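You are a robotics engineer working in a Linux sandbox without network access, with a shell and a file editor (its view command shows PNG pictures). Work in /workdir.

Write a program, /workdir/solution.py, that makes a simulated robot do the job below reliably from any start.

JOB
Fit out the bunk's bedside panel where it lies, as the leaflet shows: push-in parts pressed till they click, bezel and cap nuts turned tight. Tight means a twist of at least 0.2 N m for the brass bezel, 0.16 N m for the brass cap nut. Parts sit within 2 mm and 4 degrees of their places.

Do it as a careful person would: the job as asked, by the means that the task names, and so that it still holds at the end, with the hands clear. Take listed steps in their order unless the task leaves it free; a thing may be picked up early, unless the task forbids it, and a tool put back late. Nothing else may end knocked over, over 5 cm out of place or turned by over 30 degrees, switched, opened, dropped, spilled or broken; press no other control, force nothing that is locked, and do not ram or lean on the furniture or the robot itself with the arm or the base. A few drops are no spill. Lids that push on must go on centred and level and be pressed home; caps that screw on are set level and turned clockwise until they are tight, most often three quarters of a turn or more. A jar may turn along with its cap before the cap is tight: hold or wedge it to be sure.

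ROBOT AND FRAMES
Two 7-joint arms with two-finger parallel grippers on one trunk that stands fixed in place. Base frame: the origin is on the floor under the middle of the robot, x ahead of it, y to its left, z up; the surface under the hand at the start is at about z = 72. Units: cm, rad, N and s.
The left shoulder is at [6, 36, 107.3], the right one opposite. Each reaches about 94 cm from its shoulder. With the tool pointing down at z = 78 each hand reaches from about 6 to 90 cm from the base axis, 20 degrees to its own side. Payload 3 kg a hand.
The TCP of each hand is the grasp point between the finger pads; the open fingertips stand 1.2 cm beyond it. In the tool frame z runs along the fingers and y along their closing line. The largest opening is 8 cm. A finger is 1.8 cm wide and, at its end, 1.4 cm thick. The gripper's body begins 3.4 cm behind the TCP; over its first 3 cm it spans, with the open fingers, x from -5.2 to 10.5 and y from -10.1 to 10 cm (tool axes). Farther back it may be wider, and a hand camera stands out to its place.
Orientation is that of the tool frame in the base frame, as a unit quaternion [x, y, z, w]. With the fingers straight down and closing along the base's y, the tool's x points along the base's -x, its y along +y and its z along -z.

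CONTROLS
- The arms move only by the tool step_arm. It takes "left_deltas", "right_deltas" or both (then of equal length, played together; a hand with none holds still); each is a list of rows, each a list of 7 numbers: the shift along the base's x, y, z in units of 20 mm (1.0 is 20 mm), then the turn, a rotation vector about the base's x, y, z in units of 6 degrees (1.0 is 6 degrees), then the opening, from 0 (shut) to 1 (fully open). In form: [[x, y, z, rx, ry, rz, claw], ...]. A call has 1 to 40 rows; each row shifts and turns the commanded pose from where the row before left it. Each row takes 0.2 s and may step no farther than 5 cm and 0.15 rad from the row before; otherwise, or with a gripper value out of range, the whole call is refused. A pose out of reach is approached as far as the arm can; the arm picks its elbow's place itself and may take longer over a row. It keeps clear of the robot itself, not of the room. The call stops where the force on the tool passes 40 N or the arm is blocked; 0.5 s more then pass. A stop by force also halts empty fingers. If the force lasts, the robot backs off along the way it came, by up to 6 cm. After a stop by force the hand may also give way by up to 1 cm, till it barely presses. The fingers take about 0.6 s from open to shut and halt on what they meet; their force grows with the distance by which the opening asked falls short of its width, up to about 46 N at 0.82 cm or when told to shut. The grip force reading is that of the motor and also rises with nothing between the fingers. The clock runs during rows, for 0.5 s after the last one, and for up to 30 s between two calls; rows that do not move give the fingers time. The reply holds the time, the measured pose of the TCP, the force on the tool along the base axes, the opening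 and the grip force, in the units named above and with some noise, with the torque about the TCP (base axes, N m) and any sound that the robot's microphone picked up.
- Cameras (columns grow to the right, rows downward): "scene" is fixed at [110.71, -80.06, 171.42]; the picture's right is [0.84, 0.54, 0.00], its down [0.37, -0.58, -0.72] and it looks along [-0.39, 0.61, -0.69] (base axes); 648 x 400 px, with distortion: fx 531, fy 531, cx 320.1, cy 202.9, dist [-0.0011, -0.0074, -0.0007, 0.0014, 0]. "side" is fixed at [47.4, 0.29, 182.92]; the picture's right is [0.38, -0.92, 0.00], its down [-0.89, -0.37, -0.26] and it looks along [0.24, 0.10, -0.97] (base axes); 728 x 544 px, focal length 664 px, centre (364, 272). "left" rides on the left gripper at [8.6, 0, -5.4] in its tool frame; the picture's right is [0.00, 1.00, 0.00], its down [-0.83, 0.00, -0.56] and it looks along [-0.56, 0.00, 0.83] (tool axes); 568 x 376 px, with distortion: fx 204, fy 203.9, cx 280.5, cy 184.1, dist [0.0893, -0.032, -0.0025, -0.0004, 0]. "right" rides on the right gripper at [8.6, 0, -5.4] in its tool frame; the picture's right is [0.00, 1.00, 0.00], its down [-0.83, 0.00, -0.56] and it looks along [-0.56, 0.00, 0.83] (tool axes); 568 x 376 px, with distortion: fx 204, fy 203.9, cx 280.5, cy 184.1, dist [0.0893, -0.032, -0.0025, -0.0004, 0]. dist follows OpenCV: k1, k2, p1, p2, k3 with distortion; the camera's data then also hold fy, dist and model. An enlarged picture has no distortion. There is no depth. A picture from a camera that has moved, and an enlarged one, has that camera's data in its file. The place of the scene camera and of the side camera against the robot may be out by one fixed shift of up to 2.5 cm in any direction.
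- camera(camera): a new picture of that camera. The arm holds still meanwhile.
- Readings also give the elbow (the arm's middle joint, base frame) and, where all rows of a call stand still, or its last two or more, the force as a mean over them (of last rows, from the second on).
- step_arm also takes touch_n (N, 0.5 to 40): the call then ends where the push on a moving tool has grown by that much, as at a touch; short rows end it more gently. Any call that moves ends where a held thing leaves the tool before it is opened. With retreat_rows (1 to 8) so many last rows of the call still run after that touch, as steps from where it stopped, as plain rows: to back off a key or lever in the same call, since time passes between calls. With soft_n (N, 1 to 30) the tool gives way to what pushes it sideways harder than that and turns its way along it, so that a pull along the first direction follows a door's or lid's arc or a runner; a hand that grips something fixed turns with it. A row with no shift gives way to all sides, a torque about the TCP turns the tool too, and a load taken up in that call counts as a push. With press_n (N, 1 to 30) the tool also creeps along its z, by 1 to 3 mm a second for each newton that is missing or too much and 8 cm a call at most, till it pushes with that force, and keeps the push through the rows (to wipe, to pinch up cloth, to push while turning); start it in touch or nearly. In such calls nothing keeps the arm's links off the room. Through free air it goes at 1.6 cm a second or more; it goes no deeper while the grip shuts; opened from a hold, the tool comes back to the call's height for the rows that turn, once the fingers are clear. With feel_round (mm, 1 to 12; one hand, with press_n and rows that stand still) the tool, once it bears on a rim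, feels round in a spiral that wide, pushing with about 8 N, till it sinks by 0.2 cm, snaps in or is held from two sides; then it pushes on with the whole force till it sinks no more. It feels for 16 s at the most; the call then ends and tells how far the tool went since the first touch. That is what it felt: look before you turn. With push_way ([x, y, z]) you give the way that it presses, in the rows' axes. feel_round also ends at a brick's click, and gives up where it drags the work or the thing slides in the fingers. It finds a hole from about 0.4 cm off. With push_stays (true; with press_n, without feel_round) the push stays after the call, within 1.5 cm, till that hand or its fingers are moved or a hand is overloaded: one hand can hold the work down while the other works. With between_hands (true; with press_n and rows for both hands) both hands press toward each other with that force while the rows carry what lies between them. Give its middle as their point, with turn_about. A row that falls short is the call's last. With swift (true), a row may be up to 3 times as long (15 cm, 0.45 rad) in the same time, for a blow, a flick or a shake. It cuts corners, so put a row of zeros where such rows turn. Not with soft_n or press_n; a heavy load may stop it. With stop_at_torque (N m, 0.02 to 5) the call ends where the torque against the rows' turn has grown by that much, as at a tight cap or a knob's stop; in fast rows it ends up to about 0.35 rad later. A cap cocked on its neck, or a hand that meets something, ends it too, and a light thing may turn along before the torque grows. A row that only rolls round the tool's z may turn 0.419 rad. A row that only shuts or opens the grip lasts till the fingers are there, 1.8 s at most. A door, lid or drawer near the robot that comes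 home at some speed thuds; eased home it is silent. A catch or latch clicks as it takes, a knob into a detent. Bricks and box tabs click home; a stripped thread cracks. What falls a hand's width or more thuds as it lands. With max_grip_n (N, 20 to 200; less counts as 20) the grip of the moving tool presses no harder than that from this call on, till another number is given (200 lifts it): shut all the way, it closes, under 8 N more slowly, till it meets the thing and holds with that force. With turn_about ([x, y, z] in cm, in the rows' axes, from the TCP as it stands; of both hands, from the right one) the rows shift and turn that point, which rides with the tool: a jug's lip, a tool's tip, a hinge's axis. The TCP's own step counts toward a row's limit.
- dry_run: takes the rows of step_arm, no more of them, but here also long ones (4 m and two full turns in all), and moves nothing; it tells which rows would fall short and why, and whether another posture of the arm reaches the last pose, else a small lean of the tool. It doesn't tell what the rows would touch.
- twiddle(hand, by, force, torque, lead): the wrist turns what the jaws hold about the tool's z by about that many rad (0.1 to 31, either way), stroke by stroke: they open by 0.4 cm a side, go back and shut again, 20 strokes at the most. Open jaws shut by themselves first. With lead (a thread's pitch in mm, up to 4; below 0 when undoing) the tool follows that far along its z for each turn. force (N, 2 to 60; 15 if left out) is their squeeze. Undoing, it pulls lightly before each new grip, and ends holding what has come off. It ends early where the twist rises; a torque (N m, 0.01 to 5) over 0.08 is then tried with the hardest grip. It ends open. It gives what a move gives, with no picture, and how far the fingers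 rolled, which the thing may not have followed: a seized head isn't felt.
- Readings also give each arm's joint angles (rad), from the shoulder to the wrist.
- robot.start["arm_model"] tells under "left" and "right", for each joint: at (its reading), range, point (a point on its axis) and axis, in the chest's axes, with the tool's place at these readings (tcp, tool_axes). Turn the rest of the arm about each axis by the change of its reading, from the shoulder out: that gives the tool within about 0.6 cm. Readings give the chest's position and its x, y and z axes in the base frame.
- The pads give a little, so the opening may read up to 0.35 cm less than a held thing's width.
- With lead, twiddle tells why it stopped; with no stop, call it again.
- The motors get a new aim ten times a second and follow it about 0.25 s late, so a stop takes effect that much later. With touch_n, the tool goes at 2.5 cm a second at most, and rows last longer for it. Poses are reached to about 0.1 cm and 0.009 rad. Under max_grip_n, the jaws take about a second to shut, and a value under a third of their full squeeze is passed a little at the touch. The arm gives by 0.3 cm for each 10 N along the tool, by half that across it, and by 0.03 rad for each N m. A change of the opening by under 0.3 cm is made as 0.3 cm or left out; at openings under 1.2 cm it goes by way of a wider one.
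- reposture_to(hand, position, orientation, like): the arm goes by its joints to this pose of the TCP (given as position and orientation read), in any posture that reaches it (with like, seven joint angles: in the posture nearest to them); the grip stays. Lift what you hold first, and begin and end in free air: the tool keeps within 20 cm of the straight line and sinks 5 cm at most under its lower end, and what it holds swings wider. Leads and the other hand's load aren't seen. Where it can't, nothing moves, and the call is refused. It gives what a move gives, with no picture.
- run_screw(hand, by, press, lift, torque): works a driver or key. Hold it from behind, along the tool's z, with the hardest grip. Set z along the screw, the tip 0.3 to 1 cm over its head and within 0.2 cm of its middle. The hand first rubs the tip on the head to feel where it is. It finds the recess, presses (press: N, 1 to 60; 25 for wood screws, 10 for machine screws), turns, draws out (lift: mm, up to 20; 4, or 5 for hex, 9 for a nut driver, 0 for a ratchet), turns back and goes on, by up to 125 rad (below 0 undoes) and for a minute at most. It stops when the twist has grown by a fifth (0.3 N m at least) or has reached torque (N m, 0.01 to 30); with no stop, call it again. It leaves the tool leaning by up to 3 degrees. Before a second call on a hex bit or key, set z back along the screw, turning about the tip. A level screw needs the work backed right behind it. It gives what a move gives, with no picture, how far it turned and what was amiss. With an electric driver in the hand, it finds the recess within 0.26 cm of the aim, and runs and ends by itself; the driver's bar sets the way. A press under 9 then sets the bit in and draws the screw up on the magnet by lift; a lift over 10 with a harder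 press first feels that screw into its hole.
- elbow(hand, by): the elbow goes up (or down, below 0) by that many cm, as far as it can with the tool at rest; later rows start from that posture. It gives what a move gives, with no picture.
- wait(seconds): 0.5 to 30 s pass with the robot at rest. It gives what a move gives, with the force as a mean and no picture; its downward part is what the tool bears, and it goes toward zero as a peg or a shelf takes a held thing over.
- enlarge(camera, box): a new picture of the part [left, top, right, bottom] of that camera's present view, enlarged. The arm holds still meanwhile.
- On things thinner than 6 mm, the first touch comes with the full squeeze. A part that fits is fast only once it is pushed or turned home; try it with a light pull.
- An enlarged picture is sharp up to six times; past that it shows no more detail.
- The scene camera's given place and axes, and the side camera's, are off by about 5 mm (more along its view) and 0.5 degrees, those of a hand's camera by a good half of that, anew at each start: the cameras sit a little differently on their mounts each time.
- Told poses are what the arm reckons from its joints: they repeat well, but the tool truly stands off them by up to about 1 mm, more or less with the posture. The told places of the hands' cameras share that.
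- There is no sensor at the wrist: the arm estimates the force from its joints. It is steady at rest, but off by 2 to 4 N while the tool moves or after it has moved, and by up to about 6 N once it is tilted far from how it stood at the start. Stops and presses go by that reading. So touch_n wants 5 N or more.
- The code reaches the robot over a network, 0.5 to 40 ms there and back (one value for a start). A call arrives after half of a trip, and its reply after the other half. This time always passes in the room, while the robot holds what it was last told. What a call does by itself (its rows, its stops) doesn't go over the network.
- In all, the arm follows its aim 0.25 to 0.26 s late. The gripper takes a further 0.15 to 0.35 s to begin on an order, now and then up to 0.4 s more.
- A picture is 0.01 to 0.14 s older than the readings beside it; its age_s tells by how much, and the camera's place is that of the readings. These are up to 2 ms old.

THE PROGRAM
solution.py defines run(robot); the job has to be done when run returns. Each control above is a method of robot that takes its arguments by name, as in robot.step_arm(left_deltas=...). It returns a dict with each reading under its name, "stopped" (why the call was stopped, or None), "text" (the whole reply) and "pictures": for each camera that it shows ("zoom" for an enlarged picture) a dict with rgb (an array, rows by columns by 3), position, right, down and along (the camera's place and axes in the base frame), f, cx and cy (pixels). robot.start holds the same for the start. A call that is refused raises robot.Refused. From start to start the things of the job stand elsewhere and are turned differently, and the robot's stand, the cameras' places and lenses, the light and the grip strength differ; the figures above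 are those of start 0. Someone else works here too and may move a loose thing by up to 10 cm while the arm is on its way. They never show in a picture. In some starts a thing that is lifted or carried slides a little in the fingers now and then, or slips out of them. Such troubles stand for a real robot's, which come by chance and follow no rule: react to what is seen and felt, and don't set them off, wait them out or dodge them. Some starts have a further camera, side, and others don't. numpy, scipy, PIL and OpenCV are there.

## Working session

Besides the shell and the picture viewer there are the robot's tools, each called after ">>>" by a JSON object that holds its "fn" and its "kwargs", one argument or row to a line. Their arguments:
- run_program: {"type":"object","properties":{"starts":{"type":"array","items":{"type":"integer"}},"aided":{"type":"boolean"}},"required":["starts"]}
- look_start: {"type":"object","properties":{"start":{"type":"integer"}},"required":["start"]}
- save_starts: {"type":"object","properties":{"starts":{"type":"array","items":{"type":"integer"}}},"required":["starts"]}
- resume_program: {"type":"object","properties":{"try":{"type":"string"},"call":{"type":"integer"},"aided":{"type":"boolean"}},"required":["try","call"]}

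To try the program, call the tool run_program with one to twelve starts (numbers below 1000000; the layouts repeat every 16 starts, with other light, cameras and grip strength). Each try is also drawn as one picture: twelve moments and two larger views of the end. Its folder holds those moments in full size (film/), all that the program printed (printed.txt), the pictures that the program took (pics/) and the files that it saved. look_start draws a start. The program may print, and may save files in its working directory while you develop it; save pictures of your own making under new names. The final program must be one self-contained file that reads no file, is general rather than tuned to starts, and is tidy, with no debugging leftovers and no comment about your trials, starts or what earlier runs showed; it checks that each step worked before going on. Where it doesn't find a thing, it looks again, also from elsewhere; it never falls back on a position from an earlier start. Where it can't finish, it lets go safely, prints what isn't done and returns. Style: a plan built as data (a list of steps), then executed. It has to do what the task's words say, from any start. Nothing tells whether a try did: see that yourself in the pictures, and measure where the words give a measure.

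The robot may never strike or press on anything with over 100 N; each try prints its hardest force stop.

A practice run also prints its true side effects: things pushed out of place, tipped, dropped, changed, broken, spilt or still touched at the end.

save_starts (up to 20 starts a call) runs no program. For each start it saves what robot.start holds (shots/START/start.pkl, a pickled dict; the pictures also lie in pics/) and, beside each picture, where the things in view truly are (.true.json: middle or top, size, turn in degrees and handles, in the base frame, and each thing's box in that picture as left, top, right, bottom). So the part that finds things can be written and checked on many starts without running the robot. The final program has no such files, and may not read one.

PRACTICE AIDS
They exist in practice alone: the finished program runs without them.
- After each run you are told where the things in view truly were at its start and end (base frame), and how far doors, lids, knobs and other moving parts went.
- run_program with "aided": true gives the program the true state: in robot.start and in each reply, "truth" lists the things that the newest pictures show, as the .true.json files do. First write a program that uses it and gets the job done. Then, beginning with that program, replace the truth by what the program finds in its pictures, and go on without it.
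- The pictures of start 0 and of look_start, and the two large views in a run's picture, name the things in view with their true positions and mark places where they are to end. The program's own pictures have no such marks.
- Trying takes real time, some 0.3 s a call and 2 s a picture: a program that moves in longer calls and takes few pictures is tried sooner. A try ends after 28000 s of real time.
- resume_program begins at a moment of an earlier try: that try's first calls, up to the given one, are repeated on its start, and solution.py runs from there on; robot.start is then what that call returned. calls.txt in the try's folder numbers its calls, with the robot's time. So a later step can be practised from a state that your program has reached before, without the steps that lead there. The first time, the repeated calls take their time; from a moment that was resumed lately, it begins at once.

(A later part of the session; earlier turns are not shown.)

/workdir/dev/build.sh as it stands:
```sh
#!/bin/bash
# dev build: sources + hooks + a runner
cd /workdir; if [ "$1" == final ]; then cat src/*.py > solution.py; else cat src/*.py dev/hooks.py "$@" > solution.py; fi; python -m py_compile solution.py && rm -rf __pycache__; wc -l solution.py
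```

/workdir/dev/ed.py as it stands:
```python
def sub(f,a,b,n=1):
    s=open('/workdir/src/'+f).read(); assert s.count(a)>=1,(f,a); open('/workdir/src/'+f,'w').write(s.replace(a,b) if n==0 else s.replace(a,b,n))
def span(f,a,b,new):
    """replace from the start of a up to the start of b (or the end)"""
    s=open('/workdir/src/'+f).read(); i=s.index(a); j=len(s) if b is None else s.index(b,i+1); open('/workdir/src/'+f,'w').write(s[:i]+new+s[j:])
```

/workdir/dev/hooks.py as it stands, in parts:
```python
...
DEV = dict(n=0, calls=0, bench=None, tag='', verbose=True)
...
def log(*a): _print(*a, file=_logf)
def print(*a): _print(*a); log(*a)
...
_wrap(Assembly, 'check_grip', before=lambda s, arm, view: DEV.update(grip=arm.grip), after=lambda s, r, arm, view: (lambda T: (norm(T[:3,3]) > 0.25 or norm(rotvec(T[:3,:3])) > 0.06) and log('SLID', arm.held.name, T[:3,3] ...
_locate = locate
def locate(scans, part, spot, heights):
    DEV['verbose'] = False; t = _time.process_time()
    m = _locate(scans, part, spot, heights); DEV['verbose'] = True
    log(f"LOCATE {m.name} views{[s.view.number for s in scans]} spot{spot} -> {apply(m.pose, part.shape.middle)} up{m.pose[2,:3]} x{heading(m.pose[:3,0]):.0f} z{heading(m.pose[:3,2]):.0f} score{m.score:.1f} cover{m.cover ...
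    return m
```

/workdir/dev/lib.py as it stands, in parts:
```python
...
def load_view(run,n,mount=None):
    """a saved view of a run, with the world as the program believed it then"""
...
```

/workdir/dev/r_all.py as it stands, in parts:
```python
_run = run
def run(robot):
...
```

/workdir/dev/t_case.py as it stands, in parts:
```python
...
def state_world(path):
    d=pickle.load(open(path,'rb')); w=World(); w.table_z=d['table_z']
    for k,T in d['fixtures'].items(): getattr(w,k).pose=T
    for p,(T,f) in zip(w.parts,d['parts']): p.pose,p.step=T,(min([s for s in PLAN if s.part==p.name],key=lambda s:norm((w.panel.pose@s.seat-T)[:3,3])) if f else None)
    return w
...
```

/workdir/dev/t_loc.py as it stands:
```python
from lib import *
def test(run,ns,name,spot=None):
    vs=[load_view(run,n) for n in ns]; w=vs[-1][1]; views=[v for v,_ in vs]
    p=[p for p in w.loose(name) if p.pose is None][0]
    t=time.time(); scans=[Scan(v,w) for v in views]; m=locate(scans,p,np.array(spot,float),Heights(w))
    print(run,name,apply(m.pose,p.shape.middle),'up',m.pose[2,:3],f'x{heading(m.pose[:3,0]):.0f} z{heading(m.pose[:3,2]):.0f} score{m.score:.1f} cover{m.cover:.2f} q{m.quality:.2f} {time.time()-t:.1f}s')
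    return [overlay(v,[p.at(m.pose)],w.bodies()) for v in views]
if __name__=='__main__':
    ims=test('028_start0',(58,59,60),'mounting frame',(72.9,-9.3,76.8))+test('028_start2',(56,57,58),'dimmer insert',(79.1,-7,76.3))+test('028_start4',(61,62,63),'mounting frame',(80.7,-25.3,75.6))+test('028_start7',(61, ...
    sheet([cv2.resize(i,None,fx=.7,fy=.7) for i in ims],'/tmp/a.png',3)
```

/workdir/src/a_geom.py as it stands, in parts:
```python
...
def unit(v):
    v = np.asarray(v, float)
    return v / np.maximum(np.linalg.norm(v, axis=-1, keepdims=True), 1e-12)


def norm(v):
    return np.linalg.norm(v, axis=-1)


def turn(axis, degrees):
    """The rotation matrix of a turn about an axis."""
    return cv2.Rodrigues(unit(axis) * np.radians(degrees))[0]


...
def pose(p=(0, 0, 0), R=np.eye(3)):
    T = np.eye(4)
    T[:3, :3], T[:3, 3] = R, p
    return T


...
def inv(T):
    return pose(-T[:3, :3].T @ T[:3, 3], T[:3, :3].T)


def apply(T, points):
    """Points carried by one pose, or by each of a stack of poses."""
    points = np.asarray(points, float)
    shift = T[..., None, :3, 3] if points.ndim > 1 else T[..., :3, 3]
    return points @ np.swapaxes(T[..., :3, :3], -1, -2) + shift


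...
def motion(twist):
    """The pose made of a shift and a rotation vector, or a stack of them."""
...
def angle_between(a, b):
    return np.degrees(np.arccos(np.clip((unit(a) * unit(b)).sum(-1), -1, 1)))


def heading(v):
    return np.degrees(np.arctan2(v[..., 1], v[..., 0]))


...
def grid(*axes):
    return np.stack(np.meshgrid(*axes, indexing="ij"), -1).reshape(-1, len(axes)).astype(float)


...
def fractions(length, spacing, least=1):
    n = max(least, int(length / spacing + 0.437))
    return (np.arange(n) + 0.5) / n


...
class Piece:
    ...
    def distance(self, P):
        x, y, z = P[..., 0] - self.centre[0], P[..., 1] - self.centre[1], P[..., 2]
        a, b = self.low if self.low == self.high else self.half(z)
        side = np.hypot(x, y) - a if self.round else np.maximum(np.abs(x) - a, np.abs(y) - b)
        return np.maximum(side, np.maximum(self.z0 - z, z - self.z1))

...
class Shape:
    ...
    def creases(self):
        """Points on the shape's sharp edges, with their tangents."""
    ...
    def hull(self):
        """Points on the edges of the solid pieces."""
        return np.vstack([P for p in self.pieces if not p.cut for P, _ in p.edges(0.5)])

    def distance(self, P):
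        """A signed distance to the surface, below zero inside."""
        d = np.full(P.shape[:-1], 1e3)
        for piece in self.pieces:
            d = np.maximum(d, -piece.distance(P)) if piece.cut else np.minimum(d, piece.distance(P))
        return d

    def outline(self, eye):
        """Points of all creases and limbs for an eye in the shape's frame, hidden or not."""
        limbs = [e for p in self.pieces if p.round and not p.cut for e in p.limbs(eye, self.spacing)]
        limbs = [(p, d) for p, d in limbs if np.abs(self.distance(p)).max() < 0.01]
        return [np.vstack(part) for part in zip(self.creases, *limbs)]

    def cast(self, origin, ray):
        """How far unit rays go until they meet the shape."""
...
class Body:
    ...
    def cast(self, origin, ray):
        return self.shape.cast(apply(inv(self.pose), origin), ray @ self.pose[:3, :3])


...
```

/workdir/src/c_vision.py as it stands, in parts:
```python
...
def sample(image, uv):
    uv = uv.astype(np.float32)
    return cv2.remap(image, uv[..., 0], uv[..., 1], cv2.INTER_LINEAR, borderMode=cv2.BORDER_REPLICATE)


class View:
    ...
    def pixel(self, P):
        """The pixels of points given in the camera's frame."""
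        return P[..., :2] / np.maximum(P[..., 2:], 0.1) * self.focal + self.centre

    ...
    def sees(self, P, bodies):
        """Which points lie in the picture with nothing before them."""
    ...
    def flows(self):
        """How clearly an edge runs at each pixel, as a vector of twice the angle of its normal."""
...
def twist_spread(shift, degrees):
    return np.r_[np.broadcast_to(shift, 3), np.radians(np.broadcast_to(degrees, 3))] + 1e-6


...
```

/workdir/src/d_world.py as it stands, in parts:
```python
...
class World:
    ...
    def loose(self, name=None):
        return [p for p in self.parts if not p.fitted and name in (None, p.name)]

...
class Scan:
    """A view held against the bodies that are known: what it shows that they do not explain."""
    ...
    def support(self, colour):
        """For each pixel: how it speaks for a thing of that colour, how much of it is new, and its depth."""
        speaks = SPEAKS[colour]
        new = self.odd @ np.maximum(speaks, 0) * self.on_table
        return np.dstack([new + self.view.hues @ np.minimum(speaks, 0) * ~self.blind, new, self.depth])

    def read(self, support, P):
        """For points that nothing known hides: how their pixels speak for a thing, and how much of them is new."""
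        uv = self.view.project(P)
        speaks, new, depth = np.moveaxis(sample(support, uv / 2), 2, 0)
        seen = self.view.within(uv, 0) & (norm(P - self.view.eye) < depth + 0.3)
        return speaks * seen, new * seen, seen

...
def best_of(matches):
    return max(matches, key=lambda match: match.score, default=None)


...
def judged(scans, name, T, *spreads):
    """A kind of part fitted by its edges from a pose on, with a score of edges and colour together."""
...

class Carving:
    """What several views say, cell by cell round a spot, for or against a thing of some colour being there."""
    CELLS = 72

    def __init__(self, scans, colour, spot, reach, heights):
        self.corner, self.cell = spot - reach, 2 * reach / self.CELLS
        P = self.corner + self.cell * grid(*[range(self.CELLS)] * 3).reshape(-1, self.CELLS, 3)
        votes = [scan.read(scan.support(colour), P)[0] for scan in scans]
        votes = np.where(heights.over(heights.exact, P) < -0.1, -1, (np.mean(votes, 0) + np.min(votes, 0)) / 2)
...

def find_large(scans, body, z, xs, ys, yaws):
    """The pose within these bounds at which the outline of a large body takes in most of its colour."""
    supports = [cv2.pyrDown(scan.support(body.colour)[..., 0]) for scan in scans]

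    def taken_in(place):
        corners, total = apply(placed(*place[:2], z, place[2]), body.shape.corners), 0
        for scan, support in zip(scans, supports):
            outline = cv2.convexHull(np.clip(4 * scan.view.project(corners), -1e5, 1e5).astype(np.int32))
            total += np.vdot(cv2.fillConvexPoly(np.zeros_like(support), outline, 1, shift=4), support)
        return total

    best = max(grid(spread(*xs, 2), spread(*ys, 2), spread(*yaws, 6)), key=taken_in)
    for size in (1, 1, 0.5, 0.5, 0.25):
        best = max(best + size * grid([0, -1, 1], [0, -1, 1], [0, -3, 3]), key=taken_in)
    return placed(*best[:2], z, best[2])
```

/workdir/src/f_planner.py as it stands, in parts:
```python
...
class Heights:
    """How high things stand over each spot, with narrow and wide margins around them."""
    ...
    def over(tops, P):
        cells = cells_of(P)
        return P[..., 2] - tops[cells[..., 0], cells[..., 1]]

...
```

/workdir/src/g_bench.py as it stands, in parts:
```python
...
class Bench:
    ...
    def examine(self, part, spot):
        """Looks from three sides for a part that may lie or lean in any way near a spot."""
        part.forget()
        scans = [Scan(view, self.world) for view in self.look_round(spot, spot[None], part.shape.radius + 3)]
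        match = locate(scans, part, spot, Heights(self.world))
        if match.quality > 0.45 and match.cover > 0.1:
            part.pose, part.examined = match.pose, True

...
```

```bash
cd /workdir/dev; python - <<'E'
from ed import *
span('d_world.py','class Carving:','def find_large','''DIRECTIONS = Rotation.random(300, 0).apply(Z)


@cache
def sketches(shape, count=64):
    """For eyes in many directions: points on the edges that they see, and the stretch of edge that each stands for."""
    found = []
    for eye in shape.middle + 17 * DIRECTIONS:
        P, D = shape.outline(eye)
        seen = np.flatnonzero(shape.cast(eye, unit(P - eye)) > norm(P - eye) - 0.05)
        some = seen[(fractions(count, 1) * len(seen)).astype(int)]
        found.append([P[some], D[some] * shape.spacing * len(seen) / count])
    return np.swapaxes(found, 0, 1)


class Search:
    """Looks in several views for a part that may lie or lean in any way near a spot."""
    CELLS = 72

    def __init__(self, scans, part, spot, heights):
        self.scans, self.part, self.heights, self.random = scans, part, heights, np.random.default_rng(0)
        shape, reach = part.shape, part.shape.radius + 4
        inner = self.random.uniform(shape.low, shape.high, (2000, 3))
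        self.points = np.vstack([inner[shape.distance(inner) < 0][:50], self.random.choice(shape.hull, 70)])
        self.corner, self.cell = spot - reach, 2 * reach / self.CELLS
        P = self.corner + self.cell * grid(*[range(self.CELLS)] * 3).reshape(-1, self.CELLS, 3)
        votes = [scan.read(scan.support(part.colour), P)[0] for scan in scans]
        votes = np.where(heights.over(heights.exact, P) < -0.1, -1, (np.mean(votes, 0) + np.min(votes, 0)) / 2)
        self.votes, self.cells = votes.reshape([self.CELLS] * 3), P[votes >= 0.6 * votes.max()]

    def rate(self, poses, blur):
        """How well the colours, and the edges to within so many centimetres, bear out each pose."""
        shape = self.part.shape
        cells = np.clip(np.rint((apply(poses, self.points) - self.corner) / self.cell).astype(int), 0, self.CELLS - 1)
        total = 1.5 * shape.radius * self.votes[cells[..., 0], cells[..., 1], cells[..., 2]].mean(-1)
        for view in (scan.view for scan in self.scans):
            to_camera = inv(view.camera) @ poses
            eyes = np.linalg.inv(to_camera)[:, :3, 3] - shape.middle
            P, D = sketches(shape)[:, (eyes @ DIRECTIONS.T).argmax(1)]
            uv, scale = view.pixel(apply(to_camera, P)), view.scale(self.cells[0])
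            u, v = np.moveaxis(view.pixel(apply(to_camera, P + 0.1 * D)) - uv, -1, 0) * 10 / scale
            level, length = int(np.clip(np.log2(blur * scale), 0, 3)), np.hypot(u, v) + 1e-9
            flow = sample(view.flows[level], uv / 2 ** level)
            along_edges = (flow[..., 0] * (v * v - u * u) - flow[..., 1] * 2 * u * v) / length
            total += (along_edges - 0.25 * length).sum(1) / len(self.scans)
        return total

    def throws(self, count):
        """Poses in which the part touches down on the cells that speak for it, half of them as it rests on a level."""
        kind, random = self.part.kind, self.random
        poses = motion(np.c_[np.zeros((count, 3)), Rotation.random(count, 0).as_rotvec()])
        poses[::2] = motion(random.uniform(0, 2 * np.pi, (count // 2, 1)) * np.r_[0, 0, 0, Z]) @ random.choice(kind.rests, count // 2)
        poses[:, :3, 3] = random.choice(self.cells, (count, 2)).mean(1) - poses[:, :3, :3] @ kind.shape.middle
        poses[:, 2, 3] -= np.sort(self.heights.over(self.heights.exact, apply(poses, kind.shape.hull[::3])))[:, 1]
        return poses

    def guesses(self, count):
        """The most promising poses that differ from each other."""
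        shape, centre, poses = self.part.shape, pose(self.part.shape.middle), self.throws(24000)
        poses = poses[np.argsort(-self.rate(poses, 0.4))[:400]]
        for size in np.geomspace(1, 0.15, 10):
            twists = self.random.normal(size=(len(poses), 24, 6)) * size * twist_spread(0.3, 25 / (1 + shape.radius))
            near = poses[:, None] @ centre @ motion(twists * (np.arange(24) > 0)[:, None]) @ inv(centre)
            rates = self.rate(near.reshape(-1, 4, 4), 0.4 * size).reshape(len(poses), -1)
            poses = near[np.arange(len(poses)), rates.argmax(1)][np.argsort(-rates.max(1))[:len(poses) * 5 // 6]]
        found = []
        for T in poses:
            if all(np.abs(shape.distance(apply(inv(other) @ T, shape.creases[0]))).max() > 0.3 for other in found):
                found.append(T)
        return found[:count]

    def best(self):
        part, middle = self.part, self.part.shape.middle
        best = best_of(judged(self.scans, part.name, T, 0.1, 3, 0.1, 3) for T in self.guesses(6))
        alike = [pose(middle, R) @ pose(-middle) for R in (np.eye(3), turn(X, 180), turn(Y, 180), turn(Z, 180))]
        return best_of(judged(self.scans, part.name, best.pose @ T, 0.1, 2, 0.1, 2) for T in alike + part.kind.mistakes)


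''')
sub('g_bench.py','match = locate(scans, part, spot, Heights(self.world))','match = Search(scans, part, spot, Heights(self.world)).best()')
s=open('hooks.py').read()
i=s.index('_locate = locate'); j=s.index('_run = run')
s=s[:i]+'''_locate = Search.best
def _locate_logged(self):
    DEV['verbose'] = False; t = _time.process_time()
    m = _locate(self); DEV['verbose'] = True
    log(f"LOCATE {m.name} views{[s.view.number for s in self.scans]} spot{self.corner + self.cell * self.CELLS / 2} -> {apply(m.pose, self.part.shape.middle)} up{m.pose[2,:3]} x{heading(m.pose[:3,0]):.0f} z{heading(m.pose[:3,2]):.0f} score{m.score:.1f} cover{m.cover:.2f} q{m.quality:.2f} {_time.process_time()-t:.1f}s")
    return m
Search.best = _locate_logged
'''+s[j:]
open('hooks.py','w').write(s)
E
sed -i 's/m=locate(scans,p,np.array(spot,float),Heights(w))/m=Search(scans,p,np.array(spot,float),Heights(w)).best()/' t_loc.py; python t_loc.py
```

```text
028_start0 mounting frame [72.881 -9.32  76.938] up [ 0.004 -0.     1.   ] x-161 z13 score120.1 cover0.94 q0.82 11.9s
028_start2 dimmer insert [79.167 -7.059 76.353] up [ 1.    -0.002  0.002] x170 z-60 score16.6 cover0.29 q0.80 10.9s
028_start4 mounting frame [ 80.679 -25.305  75.554] up [ 0.001 -0.     1.   ] x160 z-39 score120.2 cover0.98 q0.83 11.2s
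028_start7 mounting frame [ 68.691 -20.488  73.779] up [-0.005  0.003  1.   ] x-58 z-95 score120.8 cover0.97 q0.85 10.9sTraceback (most recent call last):
  File "<stdin>", line 83, in <module>
ValueError: substring not found
```

```bash
cd /workdir/dev; python - <<'E'
s=open('hooks.py').read()
i=s.index('_locate = locate')
s=s[:i]+'''_locate = Search.best
def _locate_logged(self):
    DEV['verbose'] = False; t = _time.process_time()
    m = _locate(self); DEV['verbose'] = True
    log(f"LOCATE {m.name} views{[s.view.number for s in self.scans]} spot{self.corner + self.cell * self.CELLS / 2} -> {apply(m.pose, self.part.shape.middle)} up{m.pose[2,:3]} x{heading(m.pose[:3,0]):.0f} z{heading(m.pose[:3,2]):.0f} score{m.score:.1f} cover{m.cover:.2f} q{m.quality:.2f} {_time.process_time()-t:.1f}s")
    return m
Search.best = _locate_logged
'''
open('hooks.py','w').write(s)
E
grep -n "Search(" ../src/*.py; cat r_all.py; cat tr.sh; cat > t_loc2.py <<'E'
from lib import *
# parts near the block, seen in the three views that gauge the block: search for each as if it were unknown
import re
from t_case import state_world
for run in sys.argv[1:]:
    L=open(glob.glob(f'/workdir/runs/{run}/log.txt')[0]).read(); ns=eval(re.search(r"fit \['peg block'\] views(\[\d+, \d+, \d+\])",L)[1])
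    views=[load_view(run,n)[0] for n in ns]; w=state_world(f'/workdir/runs/{run}/s0.state')
    for p in w.loose():
        if p.pose is not None and all(v.sees(apply(p.pose,p.shape.corners),[]).mean()>.95 for v in views):
            T,spot=p.pose,p.middle+[.7,-.5,.3]; p.pose=None; t=time.time()
            m=Search([Scan(v,w) for v in views],p,spot,Heights(w)).best(); p.pose=T
            err=np.abs(p.shape.distance(apply(inv(T)@m.pose,p.shape.creases[0]))).max()
            print(run,p.name,f'err{err:.2f} axis{angle_between(T[:3,2],m.pose[:3,2]):.0f} q{m.quality:.2f} cover{m.cover:.2f} {time.time()-t:.0f}s',flush=True)
E
python t_loc2.py 025_start17 025_start21 025_start26 025_start29 2>&1 | tail -30
```

```text
../src/g_bench.py:178:        match = Search(scans, part, spot, Heights(self.world)).best()
_run = run
def run(robot):
    try: _run(robot)
    except Exception: print(_tb.format_exc()[-900:])
    L = open('log.txt').read().split('\n')
    _print(f"calls {DEV['calls']} pics {DEV['n']} cpu {_time.process_time():.0f}", {k: sum(k in l for l in L) for k in ('MOVE', 'TROUBLE', 'SEARCH', 'LOCATE', 'SLID', 'PRESS', 'heard: pop', 'at 40 N')})
#!/bin/bash
# troubles of a run with what led to them: tr.sh 023_start3 [before] [max]
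grep -B${2:-3} "TROUBLE" runs/$1/log.txt | sed "s/ M\[[^]]*\]//; s/'push_way': \[0, 0, -1\]//; s/  */ /g; s/the commanded pose.*//" | cut -c1-250 | head -${3:-40}
```

```bash
cd /workdir; dev/build.sh dev/r_chaos.py dev/r_all.py
```

```text
2400 solution.py
```

>>> {"fn": "run_program", "kwargs": {
  "starts": [0,2,4,7,8,11],
  "aided": true
}}

```text
start 0: the program ran to its end; ended at 1722 s after 871 calls; force stops 0; side effects: bed switch on the floor; picture: runs/029_start0/film.png
truly, at the start (base frame, cm): opal lens middle [58.6, 42.6, 72.6], turned -104.0 degrees; ledge board middle [83.4, 38.5, 74.9], turned -90.0 degrees; book bar middle [56.7, 7.1, 72.5], turned 81.0 degrees; light can middle [67.7, 53.1, 73.9], turned -85.0 degrees; lamp module middle [90.2, 36.6, 73.4], turned 118.0 degrees; brass bezel middle [58.5, 33.9, 73.5], turned -46.0 degrees; mounting frame middle [63.4, -19.8, 73.7], turned 95.0 degrees; rocker insert middle [88.7, -9.1, 72.8], turned 8.0 degrees; charging insert middle [56.7, -28.8, 73.0], turned 135.0 degrees; dimmer insert middle [87.4, -22.7, 73.2], turned 33.0 degrees; switch cover middle [65.4, -34.6, 72.6], turned -88.0 degrees; dimmer knob middle [56.8, -36.3, 72.8], turned 116.0 degrees; left ledge bracket middle [75.9, 43.5, 76.7], turned -90.0 degrees; brass cap nut middle [85.6, -29.9, 72.9], turned 103.0 degrees; right ledge bracket middle [75.9, 33.5, 76.7], turned -90.0 degrees; brass cap nut middle [55.3, -9.9, 72.9], turned 173.0 degrees
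truly, at the end (base frame, cm): opal lens middle [58.6, 42.6, 72.6], turned -104.0 degrees; ledge board middle [83.4, 38.5, 74.9], turned -90.0 degrees; book bar middle [56.7, 7.1, 72.5], turned 81.0 degrees; light can middle [76.9, 17.1, 74.6], turned -115.0 degrees; lamp module middle [90.2, 36.6, 73.4], turned 118.0 degrees; brass bezel middle [58.5, 33.9, 73.5], turned -46.0 degrees; mounting frame middle [77.6, -2.4, 74.2], turned -90.0 degrees; rocker insert middle [37.4, -52.7, 0.8], turned 59.0 degrees; charging insert middle [56.7, -28.8, 73.0], turned 135.0 degrees; dimmer insert middle [87.4, -22.7, 73.2], turned 33.0 degrees; switch cover middle [65.4, -34.6, 72.6], turned -88.0 degrees; dimmer knob middle [56.8, -36.3, 72.8], turned 116.0 degrees; left ledge bracket middle [75.9, 43.5, 76.7], turned -90.0 degrees; brass cap nut middle [85.6, -29.9, 72.9], turned 103.0 degrees; right ledge bracket middle [75.9, 33.5, 76.7], turned -90.0 degrees; brass cap nut middle [55.3, -9.9, 72.9], turned 173.0 degrees
Stopped at 2 rocker insert the rocker insert is nowhere to be seen
calls 871 pics 520 cpu 662 {'MOVE': 6, 'TROUBLE': 5, 'SEARCH': 3, 'LOCATE': 47, 'SLID': 0, 'PRESS': 0, 'heard: pop': 0, 'at 40 N': 0}

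start 2: the program ran to its end; ended at 1827 s after 1046 calls; force stops 32, the hardest at 50 N; side effects: none; picture: runs/029_start2/film.png
truly, at the start (base frame, cm): opal lens middle [65.9, 32.0, 72.6], turned -111.0 degrees; ledge board middle [83.4, 38.5, 74.9], turned -90.0 degrees; book bar middle [55.2, -0.7, 72.5], turned -90.0 degrees; light can middle [58.0, 34.0, 73.9], turned 3.0 degrees; lamp module middle [76.4, 53.9, 73.4], turned 16.0 degrees; brass bezel middle [62.2, 45.8, 73.5], turned 13.0 degrees; mounting frame middle [56.0, -24.7, 73.7], turned -80.0 degrees; rocker insert middle [87.9, -18.1, 72.8], turned 126.0 degrees; charging insert middle [57.7, -14.7, 73.0], turned 178.0 degrees; dimmer insert middle [87.8, -6.0, 73.2], turned 156.0 degrees; switch cover middle [65.1, -23.6, 72.6], turned -83.0 degrees; dimmer knob middle [87.6, -32.1, 72.8], turned 90.0 degrees; left ledge bracket middle [75.9, 43.5, 76.7], turned -90.0 degrees; brass cap nut middle [87.7, -38.0, 72.9], turned 88.0 degrees; right ledge bracket middle [75.9, 33.5, 76.7], turned -90.0 degrees; brass cap nut middle [77.1, -33.1, 72.9], turned 178.0 degrees
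truly, at the end (base frame, cm): opal lens middle [65.9, 32.0, 72.6], turned -111.0 degrees; ledge board middle [83.4, 38.5, 74.9], turned -90.0 degrees; book bar middle [55.2, -0.7, 72.5], turned -90.0 degrees; light can middle [58.0, 34.0, 73.9], turned 3.0 degrees; lamp module middle [76.4, 53.9, 73.4], turned 16.0 degrees; brass bezel middle [62.2, 45.8, 73.5], turned 13.0 degrees; mounting frame middle [77.6, -2.5, 76.1], turned -90.0 degrees; rocker insert middle [87.9, -18.1, 72.8], turned 126.0 degrees; charging insert middle [57.7, -14.7, 73.0], turned 178.0 degrees; dimmer insert middle [77.7, -3.9, 73.2], turned 171.0 degrees; switch cover middle [65.1, -23.6, 72.6], turned -83.0 degrees; dimmer knob middle [87.6, -32.1, 72.8], turned 90.0 degrees; left ledge bracket middle [75.9, 43.5, 76.7], turned -90.0 degrees; brass cap nut middle [87.7, -38.0, 72.9], turned 88.0 degrees; right ledge bracket middle [75.9, 33.5, 76.7], turned -90.0 degrees; brass cap nut middle [77.1, -33.1, 72.9], turned 178.0 degrees
Stopped at 0 mounting frame the right arm was stopped: the held thing left the tool
calls 1046 pics 176 cpu 166 {'MOVE': 16, 'TROUBLE': 1, 'SEARCH': 0, 'LOCATE': 0, 'SLID': 0, 'PRESS': 45, 'heard: pop': 0, 'at 40 N': 3}

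start 4: the program ran to its end; ended at 1243 s after 625 calls; force stops 0; side effects: none; picture: runs/029_start4/film.png
truly, at the start (base frame, cm): opal lens middle [65.0, 32.4, 72.6], turned -151.0 degrees; ledge board middle [83.4, 38.5, 74.9], turned -90.0 degrees; book bar middle [56.2, 3.2, 72.5], turned -94.0 degrees; light can middle [55.3, 35.4, 73.9], turned 91.0 degrees; lamp module middle [54.7, 24.8, 73.4], turned -133.0 degrees; brass bezel middle [70.0, 54.1, 73.5], turned -57.0 degrees; mounting frame middle [80.2, -41.1, 73.7], turned 83.0 degrees; rocker insert middle [62.1, -30.0, 72.8], turned 47.0 degrees; charging insert middle [70.4, -43.3, 73.0], turned -5.0 degrees; dimmer insert middle [60.4, -35.7, 73.2], turned 107.0 degrees; switch cover middle [70.5, -21.4, 72.6], turned 3.0 degrees; dimmer knob middle [71.6, -29.5, 72.8], turned -53.0 degrees; left ledge bracket middle [75.9, 43.5, 76.7], turned -90.0 degrees; brass cap nut middle [57.3, -14.2, 72.9], turned 9.0 degrees; right ledge bracket middle [75.9, 33.5, 76.7], turned -90.0 degrees; brass cap nut middle [69.9, -14.9, 72.9], turned 32.0 degrees
truly, at the end (base frame, cm): opal lens middle [64.5, 35.2, 72.6], turned -133.0 degrees; ledge board middle [83.4, 38.5, 74.9], turned -90.0 degrees; book bar middle [56.2, 3.2, 72.5], turned -94.0 degrees; light can middle [76.9, 17.0, 74.6], turned -9.0 degrees; lamp module middle [76.9, 17.0, 76.1], turned -151.0 degrees; brass bezel middle [70.0, 54.1, 73.5], turned -57.0 degrees; mounting frame middle [77.5, -2.5, 74.2], turned -90.0 degrees; rocker insert middle [77.5, 0.5, 75.4], turned -90.0 degrees; charging insert middle [77.5, -2.3, 75.4], turned -90.0 degrees; dimmer insert middle [77.5, -5.4, 75.9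], turned -90.0 degrees; switch cover middle [77.5, -2.5, 75.7], turned -90.0 degrees; dimmer knob middle [71.6, -29.5, 72.8], turned -53.0 degrees; left ledge bracket middle [75.9, 43.5, 76.7], turned -90.0 degrees; brass cap nut middle [57.3, -14.2, 72.9], turned 9.0 degrees; right ledge bracket middle [75.9, 33.5, 76.7], turned -90.0 degrees; brass cap nut middle [69.9, -14.9, 72.9], turned 32.0 degrees
done
calls 625 pics 174 cpu 357 {'MOVE': 25, 'TROUBLE': 8, 'SEARCH': 2, 'LOCATE': 6, 'SLID': 1, 'PRESS': 0, 'heard: pop': 0, 'at 40 N': 0}

start 7: the program ran to its end; ended at 1822 s after 917 calls; force stops 0; side effects: bed switch on the floor; picture: runs/029_start7/film.png
truly, at the start (base frame, cm): opal lens middle [90.5, 35.6, 72.6], turned -49.0 degrees; ledge board middle [83.4, 38.5, 74.9], turned -90.0 degrees; book bar middle [56.3, 9.1, 72.5], turned -92.0 degrees; light can middle [61.7, 50.2, 73.9], turned -112.0 degrees; lamp module middle [56.4, 24.5, 73.4], turned -96.0 degrees; brass bezel middle [62.0, 34.3, 73.5], turned -172.0 degrees; mounting frame middle [59.0, -43.2, 73.7], turned 33.0 degrees; rocker insert middle [57.9, -23.0, 72.8], turned -9.0 degrees; charging insert middle [70.1, -38.4, 73.0], turned 12.0 degrees; dimmer insert middle [60.2, -33.4, 73.2], turned -153.0 degrees; switch cover middle [78.8, -39.0, 72.6], turned -90.0 degrees; dimmer knob middle [62.9, -25.7, 72.8], turned 148.0 degrees; left ledge bracket middle [75.9, 43.5, 76.7], turned -90.0 degrees; brass cap nut middle [56.2, -11.7, 72.9], turned 126.0 degrees; right ledge bracket middle [75.9, 33.5, 76.7], turned -90.0 degrees; brass cap nut middle [63.2, -20.6, 72.9], turned 144.0 degrees
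truly, at the end (base frame, cm): opal lens middle [90.5, 35.6, 72.6], turned -49.0 degrees; ledge board middle [83.4, 38.5, 74.9], turned -90.0 degrees; book bar middle [56.3, 9.1, 72.5], turned -92.0 degrees; light can middle [76.9, 17.0, 74.6], turned -111.0 degrees; lamp module middle [56.4, 24.5, 73.4], turned -96.0 degrees; brass bezel middle [62.0, 34.3, 73.5], turned -172.0 degrees; mounting frame middle [77.4, -2.5, 74.2], turned -90.0 degrees; rocker insert middle [52.7, 69.0, 0.8], turned 127.0 degrees; charging insert middle [70.1, -38.4, 73.0], turned 12.0 degrees; dimmer insert middle [60.2, -33.4, 73.2], turned -153.0 degrees; switch cover middle [78.8, -39.0, 72.6], turned -90.0 degrees; dimmer knob middle [62.9, -25.7, 72.8], turned 148.0 degrees; left ledge bracket middle [75.9, 43.5, 76.7], turned -90.0 degrees; brass cap nut middle [56.2, -11.7, 72.9], turned 126.0 degrees; right ledge bracket middle [75.9, 33.5, 76.7], turned -90.0 degrees; brass cap nut middle [62.7, -20.8, 72.9], turned 142.0 degrees
Stopped at 2 rocker insert the rocker insert is nowhere to be seen
calls 917 pics 542 cpu 765 {'MOVE': 9, 'TROUBLE': 10, 'SEARCH': 4, 'LOCATE': 50, 'SLID': 0, 'PRESS': 0, 'heard: pop': 0, 'at 40 N': 0}

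start 8: the program ran to its end; ended at 1082 s after 542 calls; force stops 0; side effects: none; picture: runs/029_start8/film.png
truly, at the start (base frame, cm): opal lens middle [67.4, 41.2, 72.6], turned -117.0 degrees; ledge board middle [83.4, 33.5, 74.9], turned -90.0 degrees; book bar middle [56.2, 14.3, 72.5], turned 84.0 degrees; light can middle [62.6, 33.2, 73.9], turned -91.0 degrees; lamp module middle [62.7, 49.6, 73.4], turned 60.0 degrees; brass bezel middle [93.4, 41.1, 73.5], turned 11.0 degrees; mounting frame middle [57.0, -29.1, 73.7], turned -100.0 degrees; rocker insert middle [69.6, -33.0, 72.8], turned -86.0 degrees; charging insert middle [57.1, -16.3, 73.0], turned -80.0 degrees; dimmer insert middle [86.5, -23.0, 73.2], turned -137.0 degrees; switch cover middle [71.8, -47.3, 72.6], turned 106.0 degrees; dimmer knob middle [63.5, -35.9, 72.8], turned -129.0 degrees; left ledge bracket middle [75.9, 38.5, 76.7], turned -90.0 degrees; brass cap nut middle [69.0, -21.9, 72.9], turned -124.0 degrees; right ledge bracket middle [75.9, 28.5, 76.7], turned -90.0 degrees; brass cap nut middle [92.5, -34.2, 72.9], turned -155.0 degrees
truly, at the end (base frame, cm): opal lens middle [68.8, 46.4, 72.6], turned -114.0 degrees; ledge board middle [83.4, 33.5, 74.9], turned -90.0 degrees; book bar middle [56.2, 14.3, 72.5], turned 84.0 degrees; light can middle [76.9, 12.1, 74.6], turned -77.0 degrees; lamp module middle [76.9, 12.1, 76.1], turned 89.0 degrees; brass bezel middle [93.4, 41.1, 73.5], turned 11.0 degrees; mounting frame middle [77.4, -7.4, 74.2], turned -90.0 degrees; rocker insert middle [77.4, -4.4, 75.4], turned 90.0 degrees; charging insert middle [77.4, -7.2, 75.4], turned -90.0 degrees; dimmer insert middle [77.4, -10.3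, 75.9], turned 90.0 degrees; switch cover middle [77.4, -7.4, 75.7], turned -90.0 degrees; dimmer knob middle [63.5, -35.9, 72.8], turned -129.0 degrees; left ledge bracket middle [75.9, 38.5, 76.7], turned -90.0 degrees; brass cap nut middle [69.0, -21.9, 72.9], turned -123.0 degrees; right ledge bracket middle [75.9, 28.5, 76.7], turned -90.0 degrees; brass cap nut middle [92.5, -34.2, 72.9], turned -155.0 degrees
done
calls 542 pics 159 cpu 318 {'MOVE': 19, 'TROUBLE': 6, 'SEARCH': 1, 'LOCATE': 5, 'SLID': 0, 'PRESS': 0, 'heard: pop': 0, 'at 40 N': 0}

start 11: the program ran to its end; ended at 883 s after 453 calls; force stops 0; side effects: bed dimmer on the floor; picture: runs/029_start11/film.png
truly, at the start (base frame, cm): opal lens middle [64.6, 19.3, 72.6], turned -106.0 degrees; ledge board middle [83.4, 28.5, 74.9], turned -90.0 degrees; book bar middle [56.9, 2.1, 72.5], turned -81.0 degrees; light can middle [56.5, 21.4, 73.9], turned 80.0 degrees; lamp module middle [66.2, 28.6, 73.4], turned -56.0 degrees; brass bezel middle [65.4, 43.2, 73.5], turned 24.0 degrees; mounting frame middle [59.6, -30.5, 73.7], turned -86.0 degrees; rocker insert middle [64.9, -56.6, 72.8], turned -16.0 degrees; charging insert middle [56.0, -47.9, 73.0], turned -21.0 degrees; dimmer insert middle [61.1, -40.8, 73.2], turned -97.0 degrees; switch cover middle [83.8, -47.5, 72.6], turned -41.0 degrees; dimmer knob middle [72.0, -48.9, 72.8], turned 174.0 degrees; left ledge bracket middle [75.9, 33.5, 76.7], turned -90.0 degrees; brass cap nut middle [57.8, -18.3, 72.9], turned -15.0 degrees; right ledge bracket middle [75.9, 23.5, 76.7], turned -90.0 degrees; brass cap nut middle [72.2, -43.6, 72.9], turned -16.0 degrees
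truly, at the end (base frame, cm): opal lens middle [64.6, 19.3, 72.6], turned -106.0 degrees; ledge board middle [83.4, 28.5, 74.9], turned -90.0 degrees; book bar middle [56.9, 2.1, 72.5], turned -81.0 degrees; light can middle [76.9, 7.0, 74.6], turned -113.0 degrees; lamp module middle [66.5, 28.7, 73.4], turned -60.0 degrees; brass bezel middle [65.4, 43.2, 73.5], turned 24.0 degrees; mounting frame middle [77.4, -12.5, 74.2], turned -90.0 degrees; rocker insert middle [77.4, -9.5, 75.4], turned 90.0 degrees; charging insert middle [77.4, -12.3, 75.4], turned 90.0 degrees; dimmer insert middle [27.0, -12.6, 1.2], turned 60.0 degrees; switch cover middle [83.8, -47.5, 72.6], turned -41.0 degrees; dimmer knob middle [72.0, -48.9, 72.8], turned 174.0 degrees; left ledge bracket middle [75.9, 33.5, 76.7], turned -90.0 degrees; brass cap nut middle [57.8, -18.3, 72.9], turned -15.0 degrees; right ledge bracket middle [75.9, 23.5, 76.7], turned -90.0 degrees; brass cap nut middle [72.2, -43.6, 72.9], turned -16.0 degrees
Stopped at 4 dimmer insert the dimmer insert is nowhere to be seen
calls 453 pics 165 cpu 266 {'MOVE': 12, 'TROUBLE': 7, 'SEARCH': 3, 'LOCATE': 5, 'SLID': 0, 'PRESS': 0, 'heard: pop': 0, 'at 40 N': 0}
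```

```bash
cd /workdir; for s in 0 7 11 2 4 8; do echo == $s; grep -E "^(MOVE|DROPPED|   TRUE|LOCATE|TROUBLE|SEARCH|SLID|FITTED)" runs/029_start$s/log.txt | sed 's/  */ /g' | awk '/^SEARCH/{n=0} /^LOCATE/{n++; if(n>3) next} {print}' | cut -c1-170 | head -42 > /tmp/s$s.txt; done; cat /tmp/s0.txt; echo; cat /tmp/s7.txt
```

```text
== 0
== 7
== 11
== 2
== 4
== 8
MOVE rocker insert r g[ 1.64 -0.04 2.87] w2.47 | [87.21 -9.27 74.46] y-167.9 t-26.2 r-0.0 -> put [ 57.34 -23.64 74.45] y-115.5 t-26.2 r-0.1 cost 25.3 ROUGH
MOVE mounting frame r g[1.5 0. 4.05] w4.40 | [ 63.3 -18.28 76.06] y-84.6 t-0.1 r-0.0 -> SEAT [77.46 -3.98 76.56] y90.0 t0.0 r0.0 cost 6.3
DROPPED mounting frame at [73.06 -9.37 79.7 ]
 TRUE mounting frame [73.0, -9.4, 76.8] yaw-162.0 tilt0 z[75.1, 78.5] 
TROUBLE in enter : the right arm was stopped: the held thing left the tool
LOCATE mounting frame views[61, 62, 63] spot[72.99 -9.37 76.83] -> [72.96 -9.39 76.93] up[ 0. -0. 1.] x-162 z10 score117.5 cover0.95 q0.79 11.2s
MOVE mounting frame r g[1.5 0. 4.05] w4.40 | [71.55 -9.86 79.29] y18.1 t-0.2 r0.0 -> SEAT [77.46 -3.98 76.56] y90.0 t0.0 r0.0 cost 5.7
FITTED True
MOVE light can l g[-0. 0. 4.1] w4.60 | [67.7 53.15 76.1 ] y-30.0 t-0.1 r-0.0 -> SEAT [76.95 17.02 76.86] y-90.0 t-0.0 r-0.0 cost 5.7
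DROPPED light can at [74.12 28.03 83.69]
 TRUE light can [73.7, 28.5, 75.7] yaw-98.0 tilt0 z[73.8, 77.6] 
TROUBLE in enter : the left arm was stopped: the held thing left the tool
SEARCH light can
LOCATE light can views[76, 77, 78] spot[73.78 27.54 73.21] -> [73.73 28.52 75.8 ] up[-0. -0.01 1. ] x-117 z-48 score25.1 cover0.13 q0.67 9.8s
MOVE light can l g[ 0. -0. 4.1] w4.60 | [73.74 28.5 78. ] y-71.8 t-0.4 r-0.2 -> SEAT [76.95 17.02 76.86] y-90.0 t-0.0 r-0.0 cost 5.7
FITTED True
MOVE rocker insert r g[0.9 0. 1.8] w2.40 | [ 57.85 -22.67 73.71] y60.0 t30.0 r0.0 -> put [ 63.41 -10.26 76.96] y-60.0 t-60.0 r0.0 cost 14.1
DROPPED rocker insert at [ 61.72 -12.31 80.46]
 TRUE rocker insert [37.4, -52.7, 0.8] yaw59.0 tilt90 z[0.0, 1.6] 
TROUBLE in carry : the right arm was stopped: the held thing left the tool
SEARCH rocker insert
LOCATE rocker insert views[99, 100, 101] spot[67.52 27.42 73.43] -> [61.88 25.7 75.45] up[-0.43 0.66 -0.62] x90 z-22 score-3.2 cover-0.18 q0.22 9.9s
LOCATE rocker insert views[112, 113, 114] spot[54.49 -0.44 73.32] -> [56.31 4.94 72.35] up[-0.19 0.95 -0.25] x170 z77 score-9.6 cover-0.97 q0.25 9.6s
LOCATE rocker insert views[121, 122, 123] spot[60.66 0.01 73.21] -> [54.16 -5.44 74.59] up[-0.64 0.76 -0.14] x59 z-37 score-0.2 cover-0.29 q0.00 5.5s
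TROUBLE in find : the rocker insert is nowhere to be seen
SEARCH rocker insert
LOCATE rocker insert views[320, 321, 322] spot[54.9 2.76 73.21] -> [55.12 -2.13 72.71] up[ 0.22 -0.96 -0.18] x-10 z78 score-8.5 cover-0.94 q0.34 6.2s
LOCATE rocker insert views[323, 324, 325] spot[56.7 13.82 73.21] -> [59.94 10.01 76.86] up[ 0.42 -0.76 -0.49] x-0 z74 score-4.1 cover-0.66 q0.32 5.6s
LOCATE rocker insert views[326, 327, 328] spot[68.47 27.37 73.46] -> [62.09 25.8 75.67] up[-0.42 -0.83 0.36] x90 z170 score-2.7 cover-0.30 q0.26 5.8s
TROUBLE in find : the rocker insert is nowhere to be seen

MOVE mounting frame r g[ 4.71 -0.15 3.9 ] w1.18 | [ 63.02 -40.84 75.86] y123.3 t-0.0 r0.1 -> SEAT [77.32 -7.21 76.37] y0.0 t-0.0 r0.0 cost 9.8
DROPPED mounting frame at [ 66.06 -21.62 79.57]
 TRUE mounting frame [67.1, -23.2, 74.8] yaw-42.0 tilt77 z[71.4, 78.2] 
TROUBLE in enter : the right arm was stopped: the held thing left the tool
SEARCH mounting frame
MOVE mounting frame r g[1.3 0. 1.7] w3.40 | [ 68.5 -24.12 73.97] y136.2 t0.0 r9.5 -> put [69.17 -9.5 77.13] y0.0 t-0.0 r9.6 cost 23.2
TROUBLE in sight : the mounting frame is not where it was
LOCATE mounting frame views[68, 69, 70] spot[ 66.81 -22.84 73.98] -> [ 67.05 -23.23 74.93] up[-0.18 0.96 0.22] x-42 z-130 score108.7 cover0.96 q0.84 11.0s
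MOVE mounting frame r g[4.71 0.3 3.6 ] w1.18 | [ 69.4 -27.74 74.82] y-136.4 t-45.9 r-10.1 -> put [65.76 -9.8 78.72] y90.0 t30.0 r0.0 cost 17.2
TROUBLE in carry : the fingers met something beside the mounting frame
LOCATE mounting frame views[75, 76, 77] spot[ 66.73 -22.74 73.98] -> [ 67.12 -23.19 74.92] up[-0.17 0.96 0.22] x-41 z-129 score110.5 cover0.97 q0.87 9.7s
MOVE mounting frame r g[4.71 0.3 3.6 ] w1.18 | [ 69.52 -27.68 74.8 ] y-135.8 t-46.1 r-10.1 -> put [65.76 -9.8 78.72] y90.0 t30.0 r0.0 cost 20.2
TROUBLE in carry : the fingers met something beside the mounting frame
LOCATE mounting frame views[82, 83, 84] spot[ 66.79 -22.72 73.98] -> [ 67.21 -23.16 74.87] up[-0.17 0.96 0.22] x-40 z-128 score104.9 cover0.96 q0.81 9.6s
MOVE mounting frame r g[4.71 0.3 3.6 ] w1.18 | [ 69.68 -27.61 74.78] y-134.7 t-46.1 r-9.8 -> put [65.76 -9.8 78.72] y90.0 t30.0 r0.0 cost 23.1
TROUBLE in carry : the fingers met something beside the mounting frame
MOVE mounting frame r g[1.3 0. 1.7] w3.40 | [ 68.24 -23.9 74.73] y-38.5 t-10.1 r-12.7 -> put [69.17 -9.5 77.13] y-180.0 t0.0 r-9.6 cost 23.6
TROUBLE in carry : the fingers met something beside the mounting frame
MOVE mounting frame r g[1.5 0. 4.05] w4.40 | [ 69.01 -23.38 76.13] y119.9 t0.1 r-0.3 -> SEAT [77.47 -4. 76.52] y90.0 t0.0 r0.0 cost 5.7
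FITTED True
MOVE light can l g[0. 0. 4.1] w4.60 | [61.54 50.19 76.06] y-30.0 t-0.1 r-0.0 -> SEAT [76.96 17. 76.82] y-30.0 t-0.0 r-0.0 cost 5.9
FITTED True
MOVE rocker insert l g[0.9 0. 2.3] w2.40 | [ 57.11 -22.85 73.68] y-8.8 t30.0 r0.0 -> put [62.19 -9.95 77.42] y-150.0 t-60.0 r-0.0 cost 13.2
DROPPED rocker insert at [ 59.68 -18.35 80.14]
 TRUE rocker insert [52.7, 69.0, 0.8] yaw127.0 tilt90 z[0.0, 1.6] 
TROUBLE in carry : the left arm was stopped: the held thing left the tool
SEARCH rocker insert
LOCATE rocker insert views[127, 128, 129] spot[55.51 11.39 73.48] -> [56.28 10.29 73.13] up[ 0.33 0.91 -0.24] x-2 z-87 score-10.2 cover-0.97 q0.29 9.6s
LOCATE rocker insert views[143, 144, 145] spot[55.18 3.54 73.17] -> [56.16 4.21 72.99] up[-0.34 0.52 -0.79] x178 z61 score-11.5 cover-0.97 q0.23 10.1s
LOCATE rocker insert views[155, 156, 157] spot[77.35 32.59 80.46] -> [77.99 33.65 77.55] up[ 0.95 -0.15 0.28] x118 z-92 score-5.0 cover-0.58 q0.19 7.6s
TROUBLE in next_move : there is no way to grip the rocker insert
SEARCH rocker insert
LOCATE rocker insert views[180, 181, 182] spot[55.19 1.88 73.66] -> [55.75 5.63 74.2 ] up[ 0.32 0.24 -0.92] x-2 z-40 score-11.7 cover-0.96 q0.20 10.1s
LOCATE rocker insert views[190, 191, 192] spot[60.93 3.08 73.17] -> [56. 0.01 74.03] up[ 0.11 0.99 -0.02] x-2 z-91 score-6.6 cover-0.93 q0.34 9.6s
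LOCATE rocker insert views[207, 208, 209] spot[60.65 -0.35 73.45] -> [55.59 0.9 72.62] up[ 0.97 0.2 -0.1 ] x-118 z178 score-8.2 cover-0.94 q0.38 5.1s
TROUBLE in find : the rocker insert is nowhere to be seen
SEARCH rocker insert
LOCATE rocker insert views[360, 361, 362] spot[55.15 1.34 73.66] -> [55.52 4.14 74.04] up[ 0.26 -0.15 0.95] x-1 z147 score-10.2 cover-0.92 q0.25 6.4s
LOCATE rocker insert views[379, 380, 381] spot[55.48 10.63 73.5 ] -> [55.71 15.88 74.55] up[-0.27 -0.01 0.96] x179 z-179 score-7.3 cover-0.93 q0.31 6.1s
LOCATE rocker insert views[382, 383, 384] spot[55.69 17.77 73.55] -> [56.52 16.42 72.53] up[ 0.25 0.87 -0.43] x-1 z-84 score-10.0 cover-0.97 q0.27 5.9s
TROUBLE in find : the rocker insert is nowhere to be seen
```

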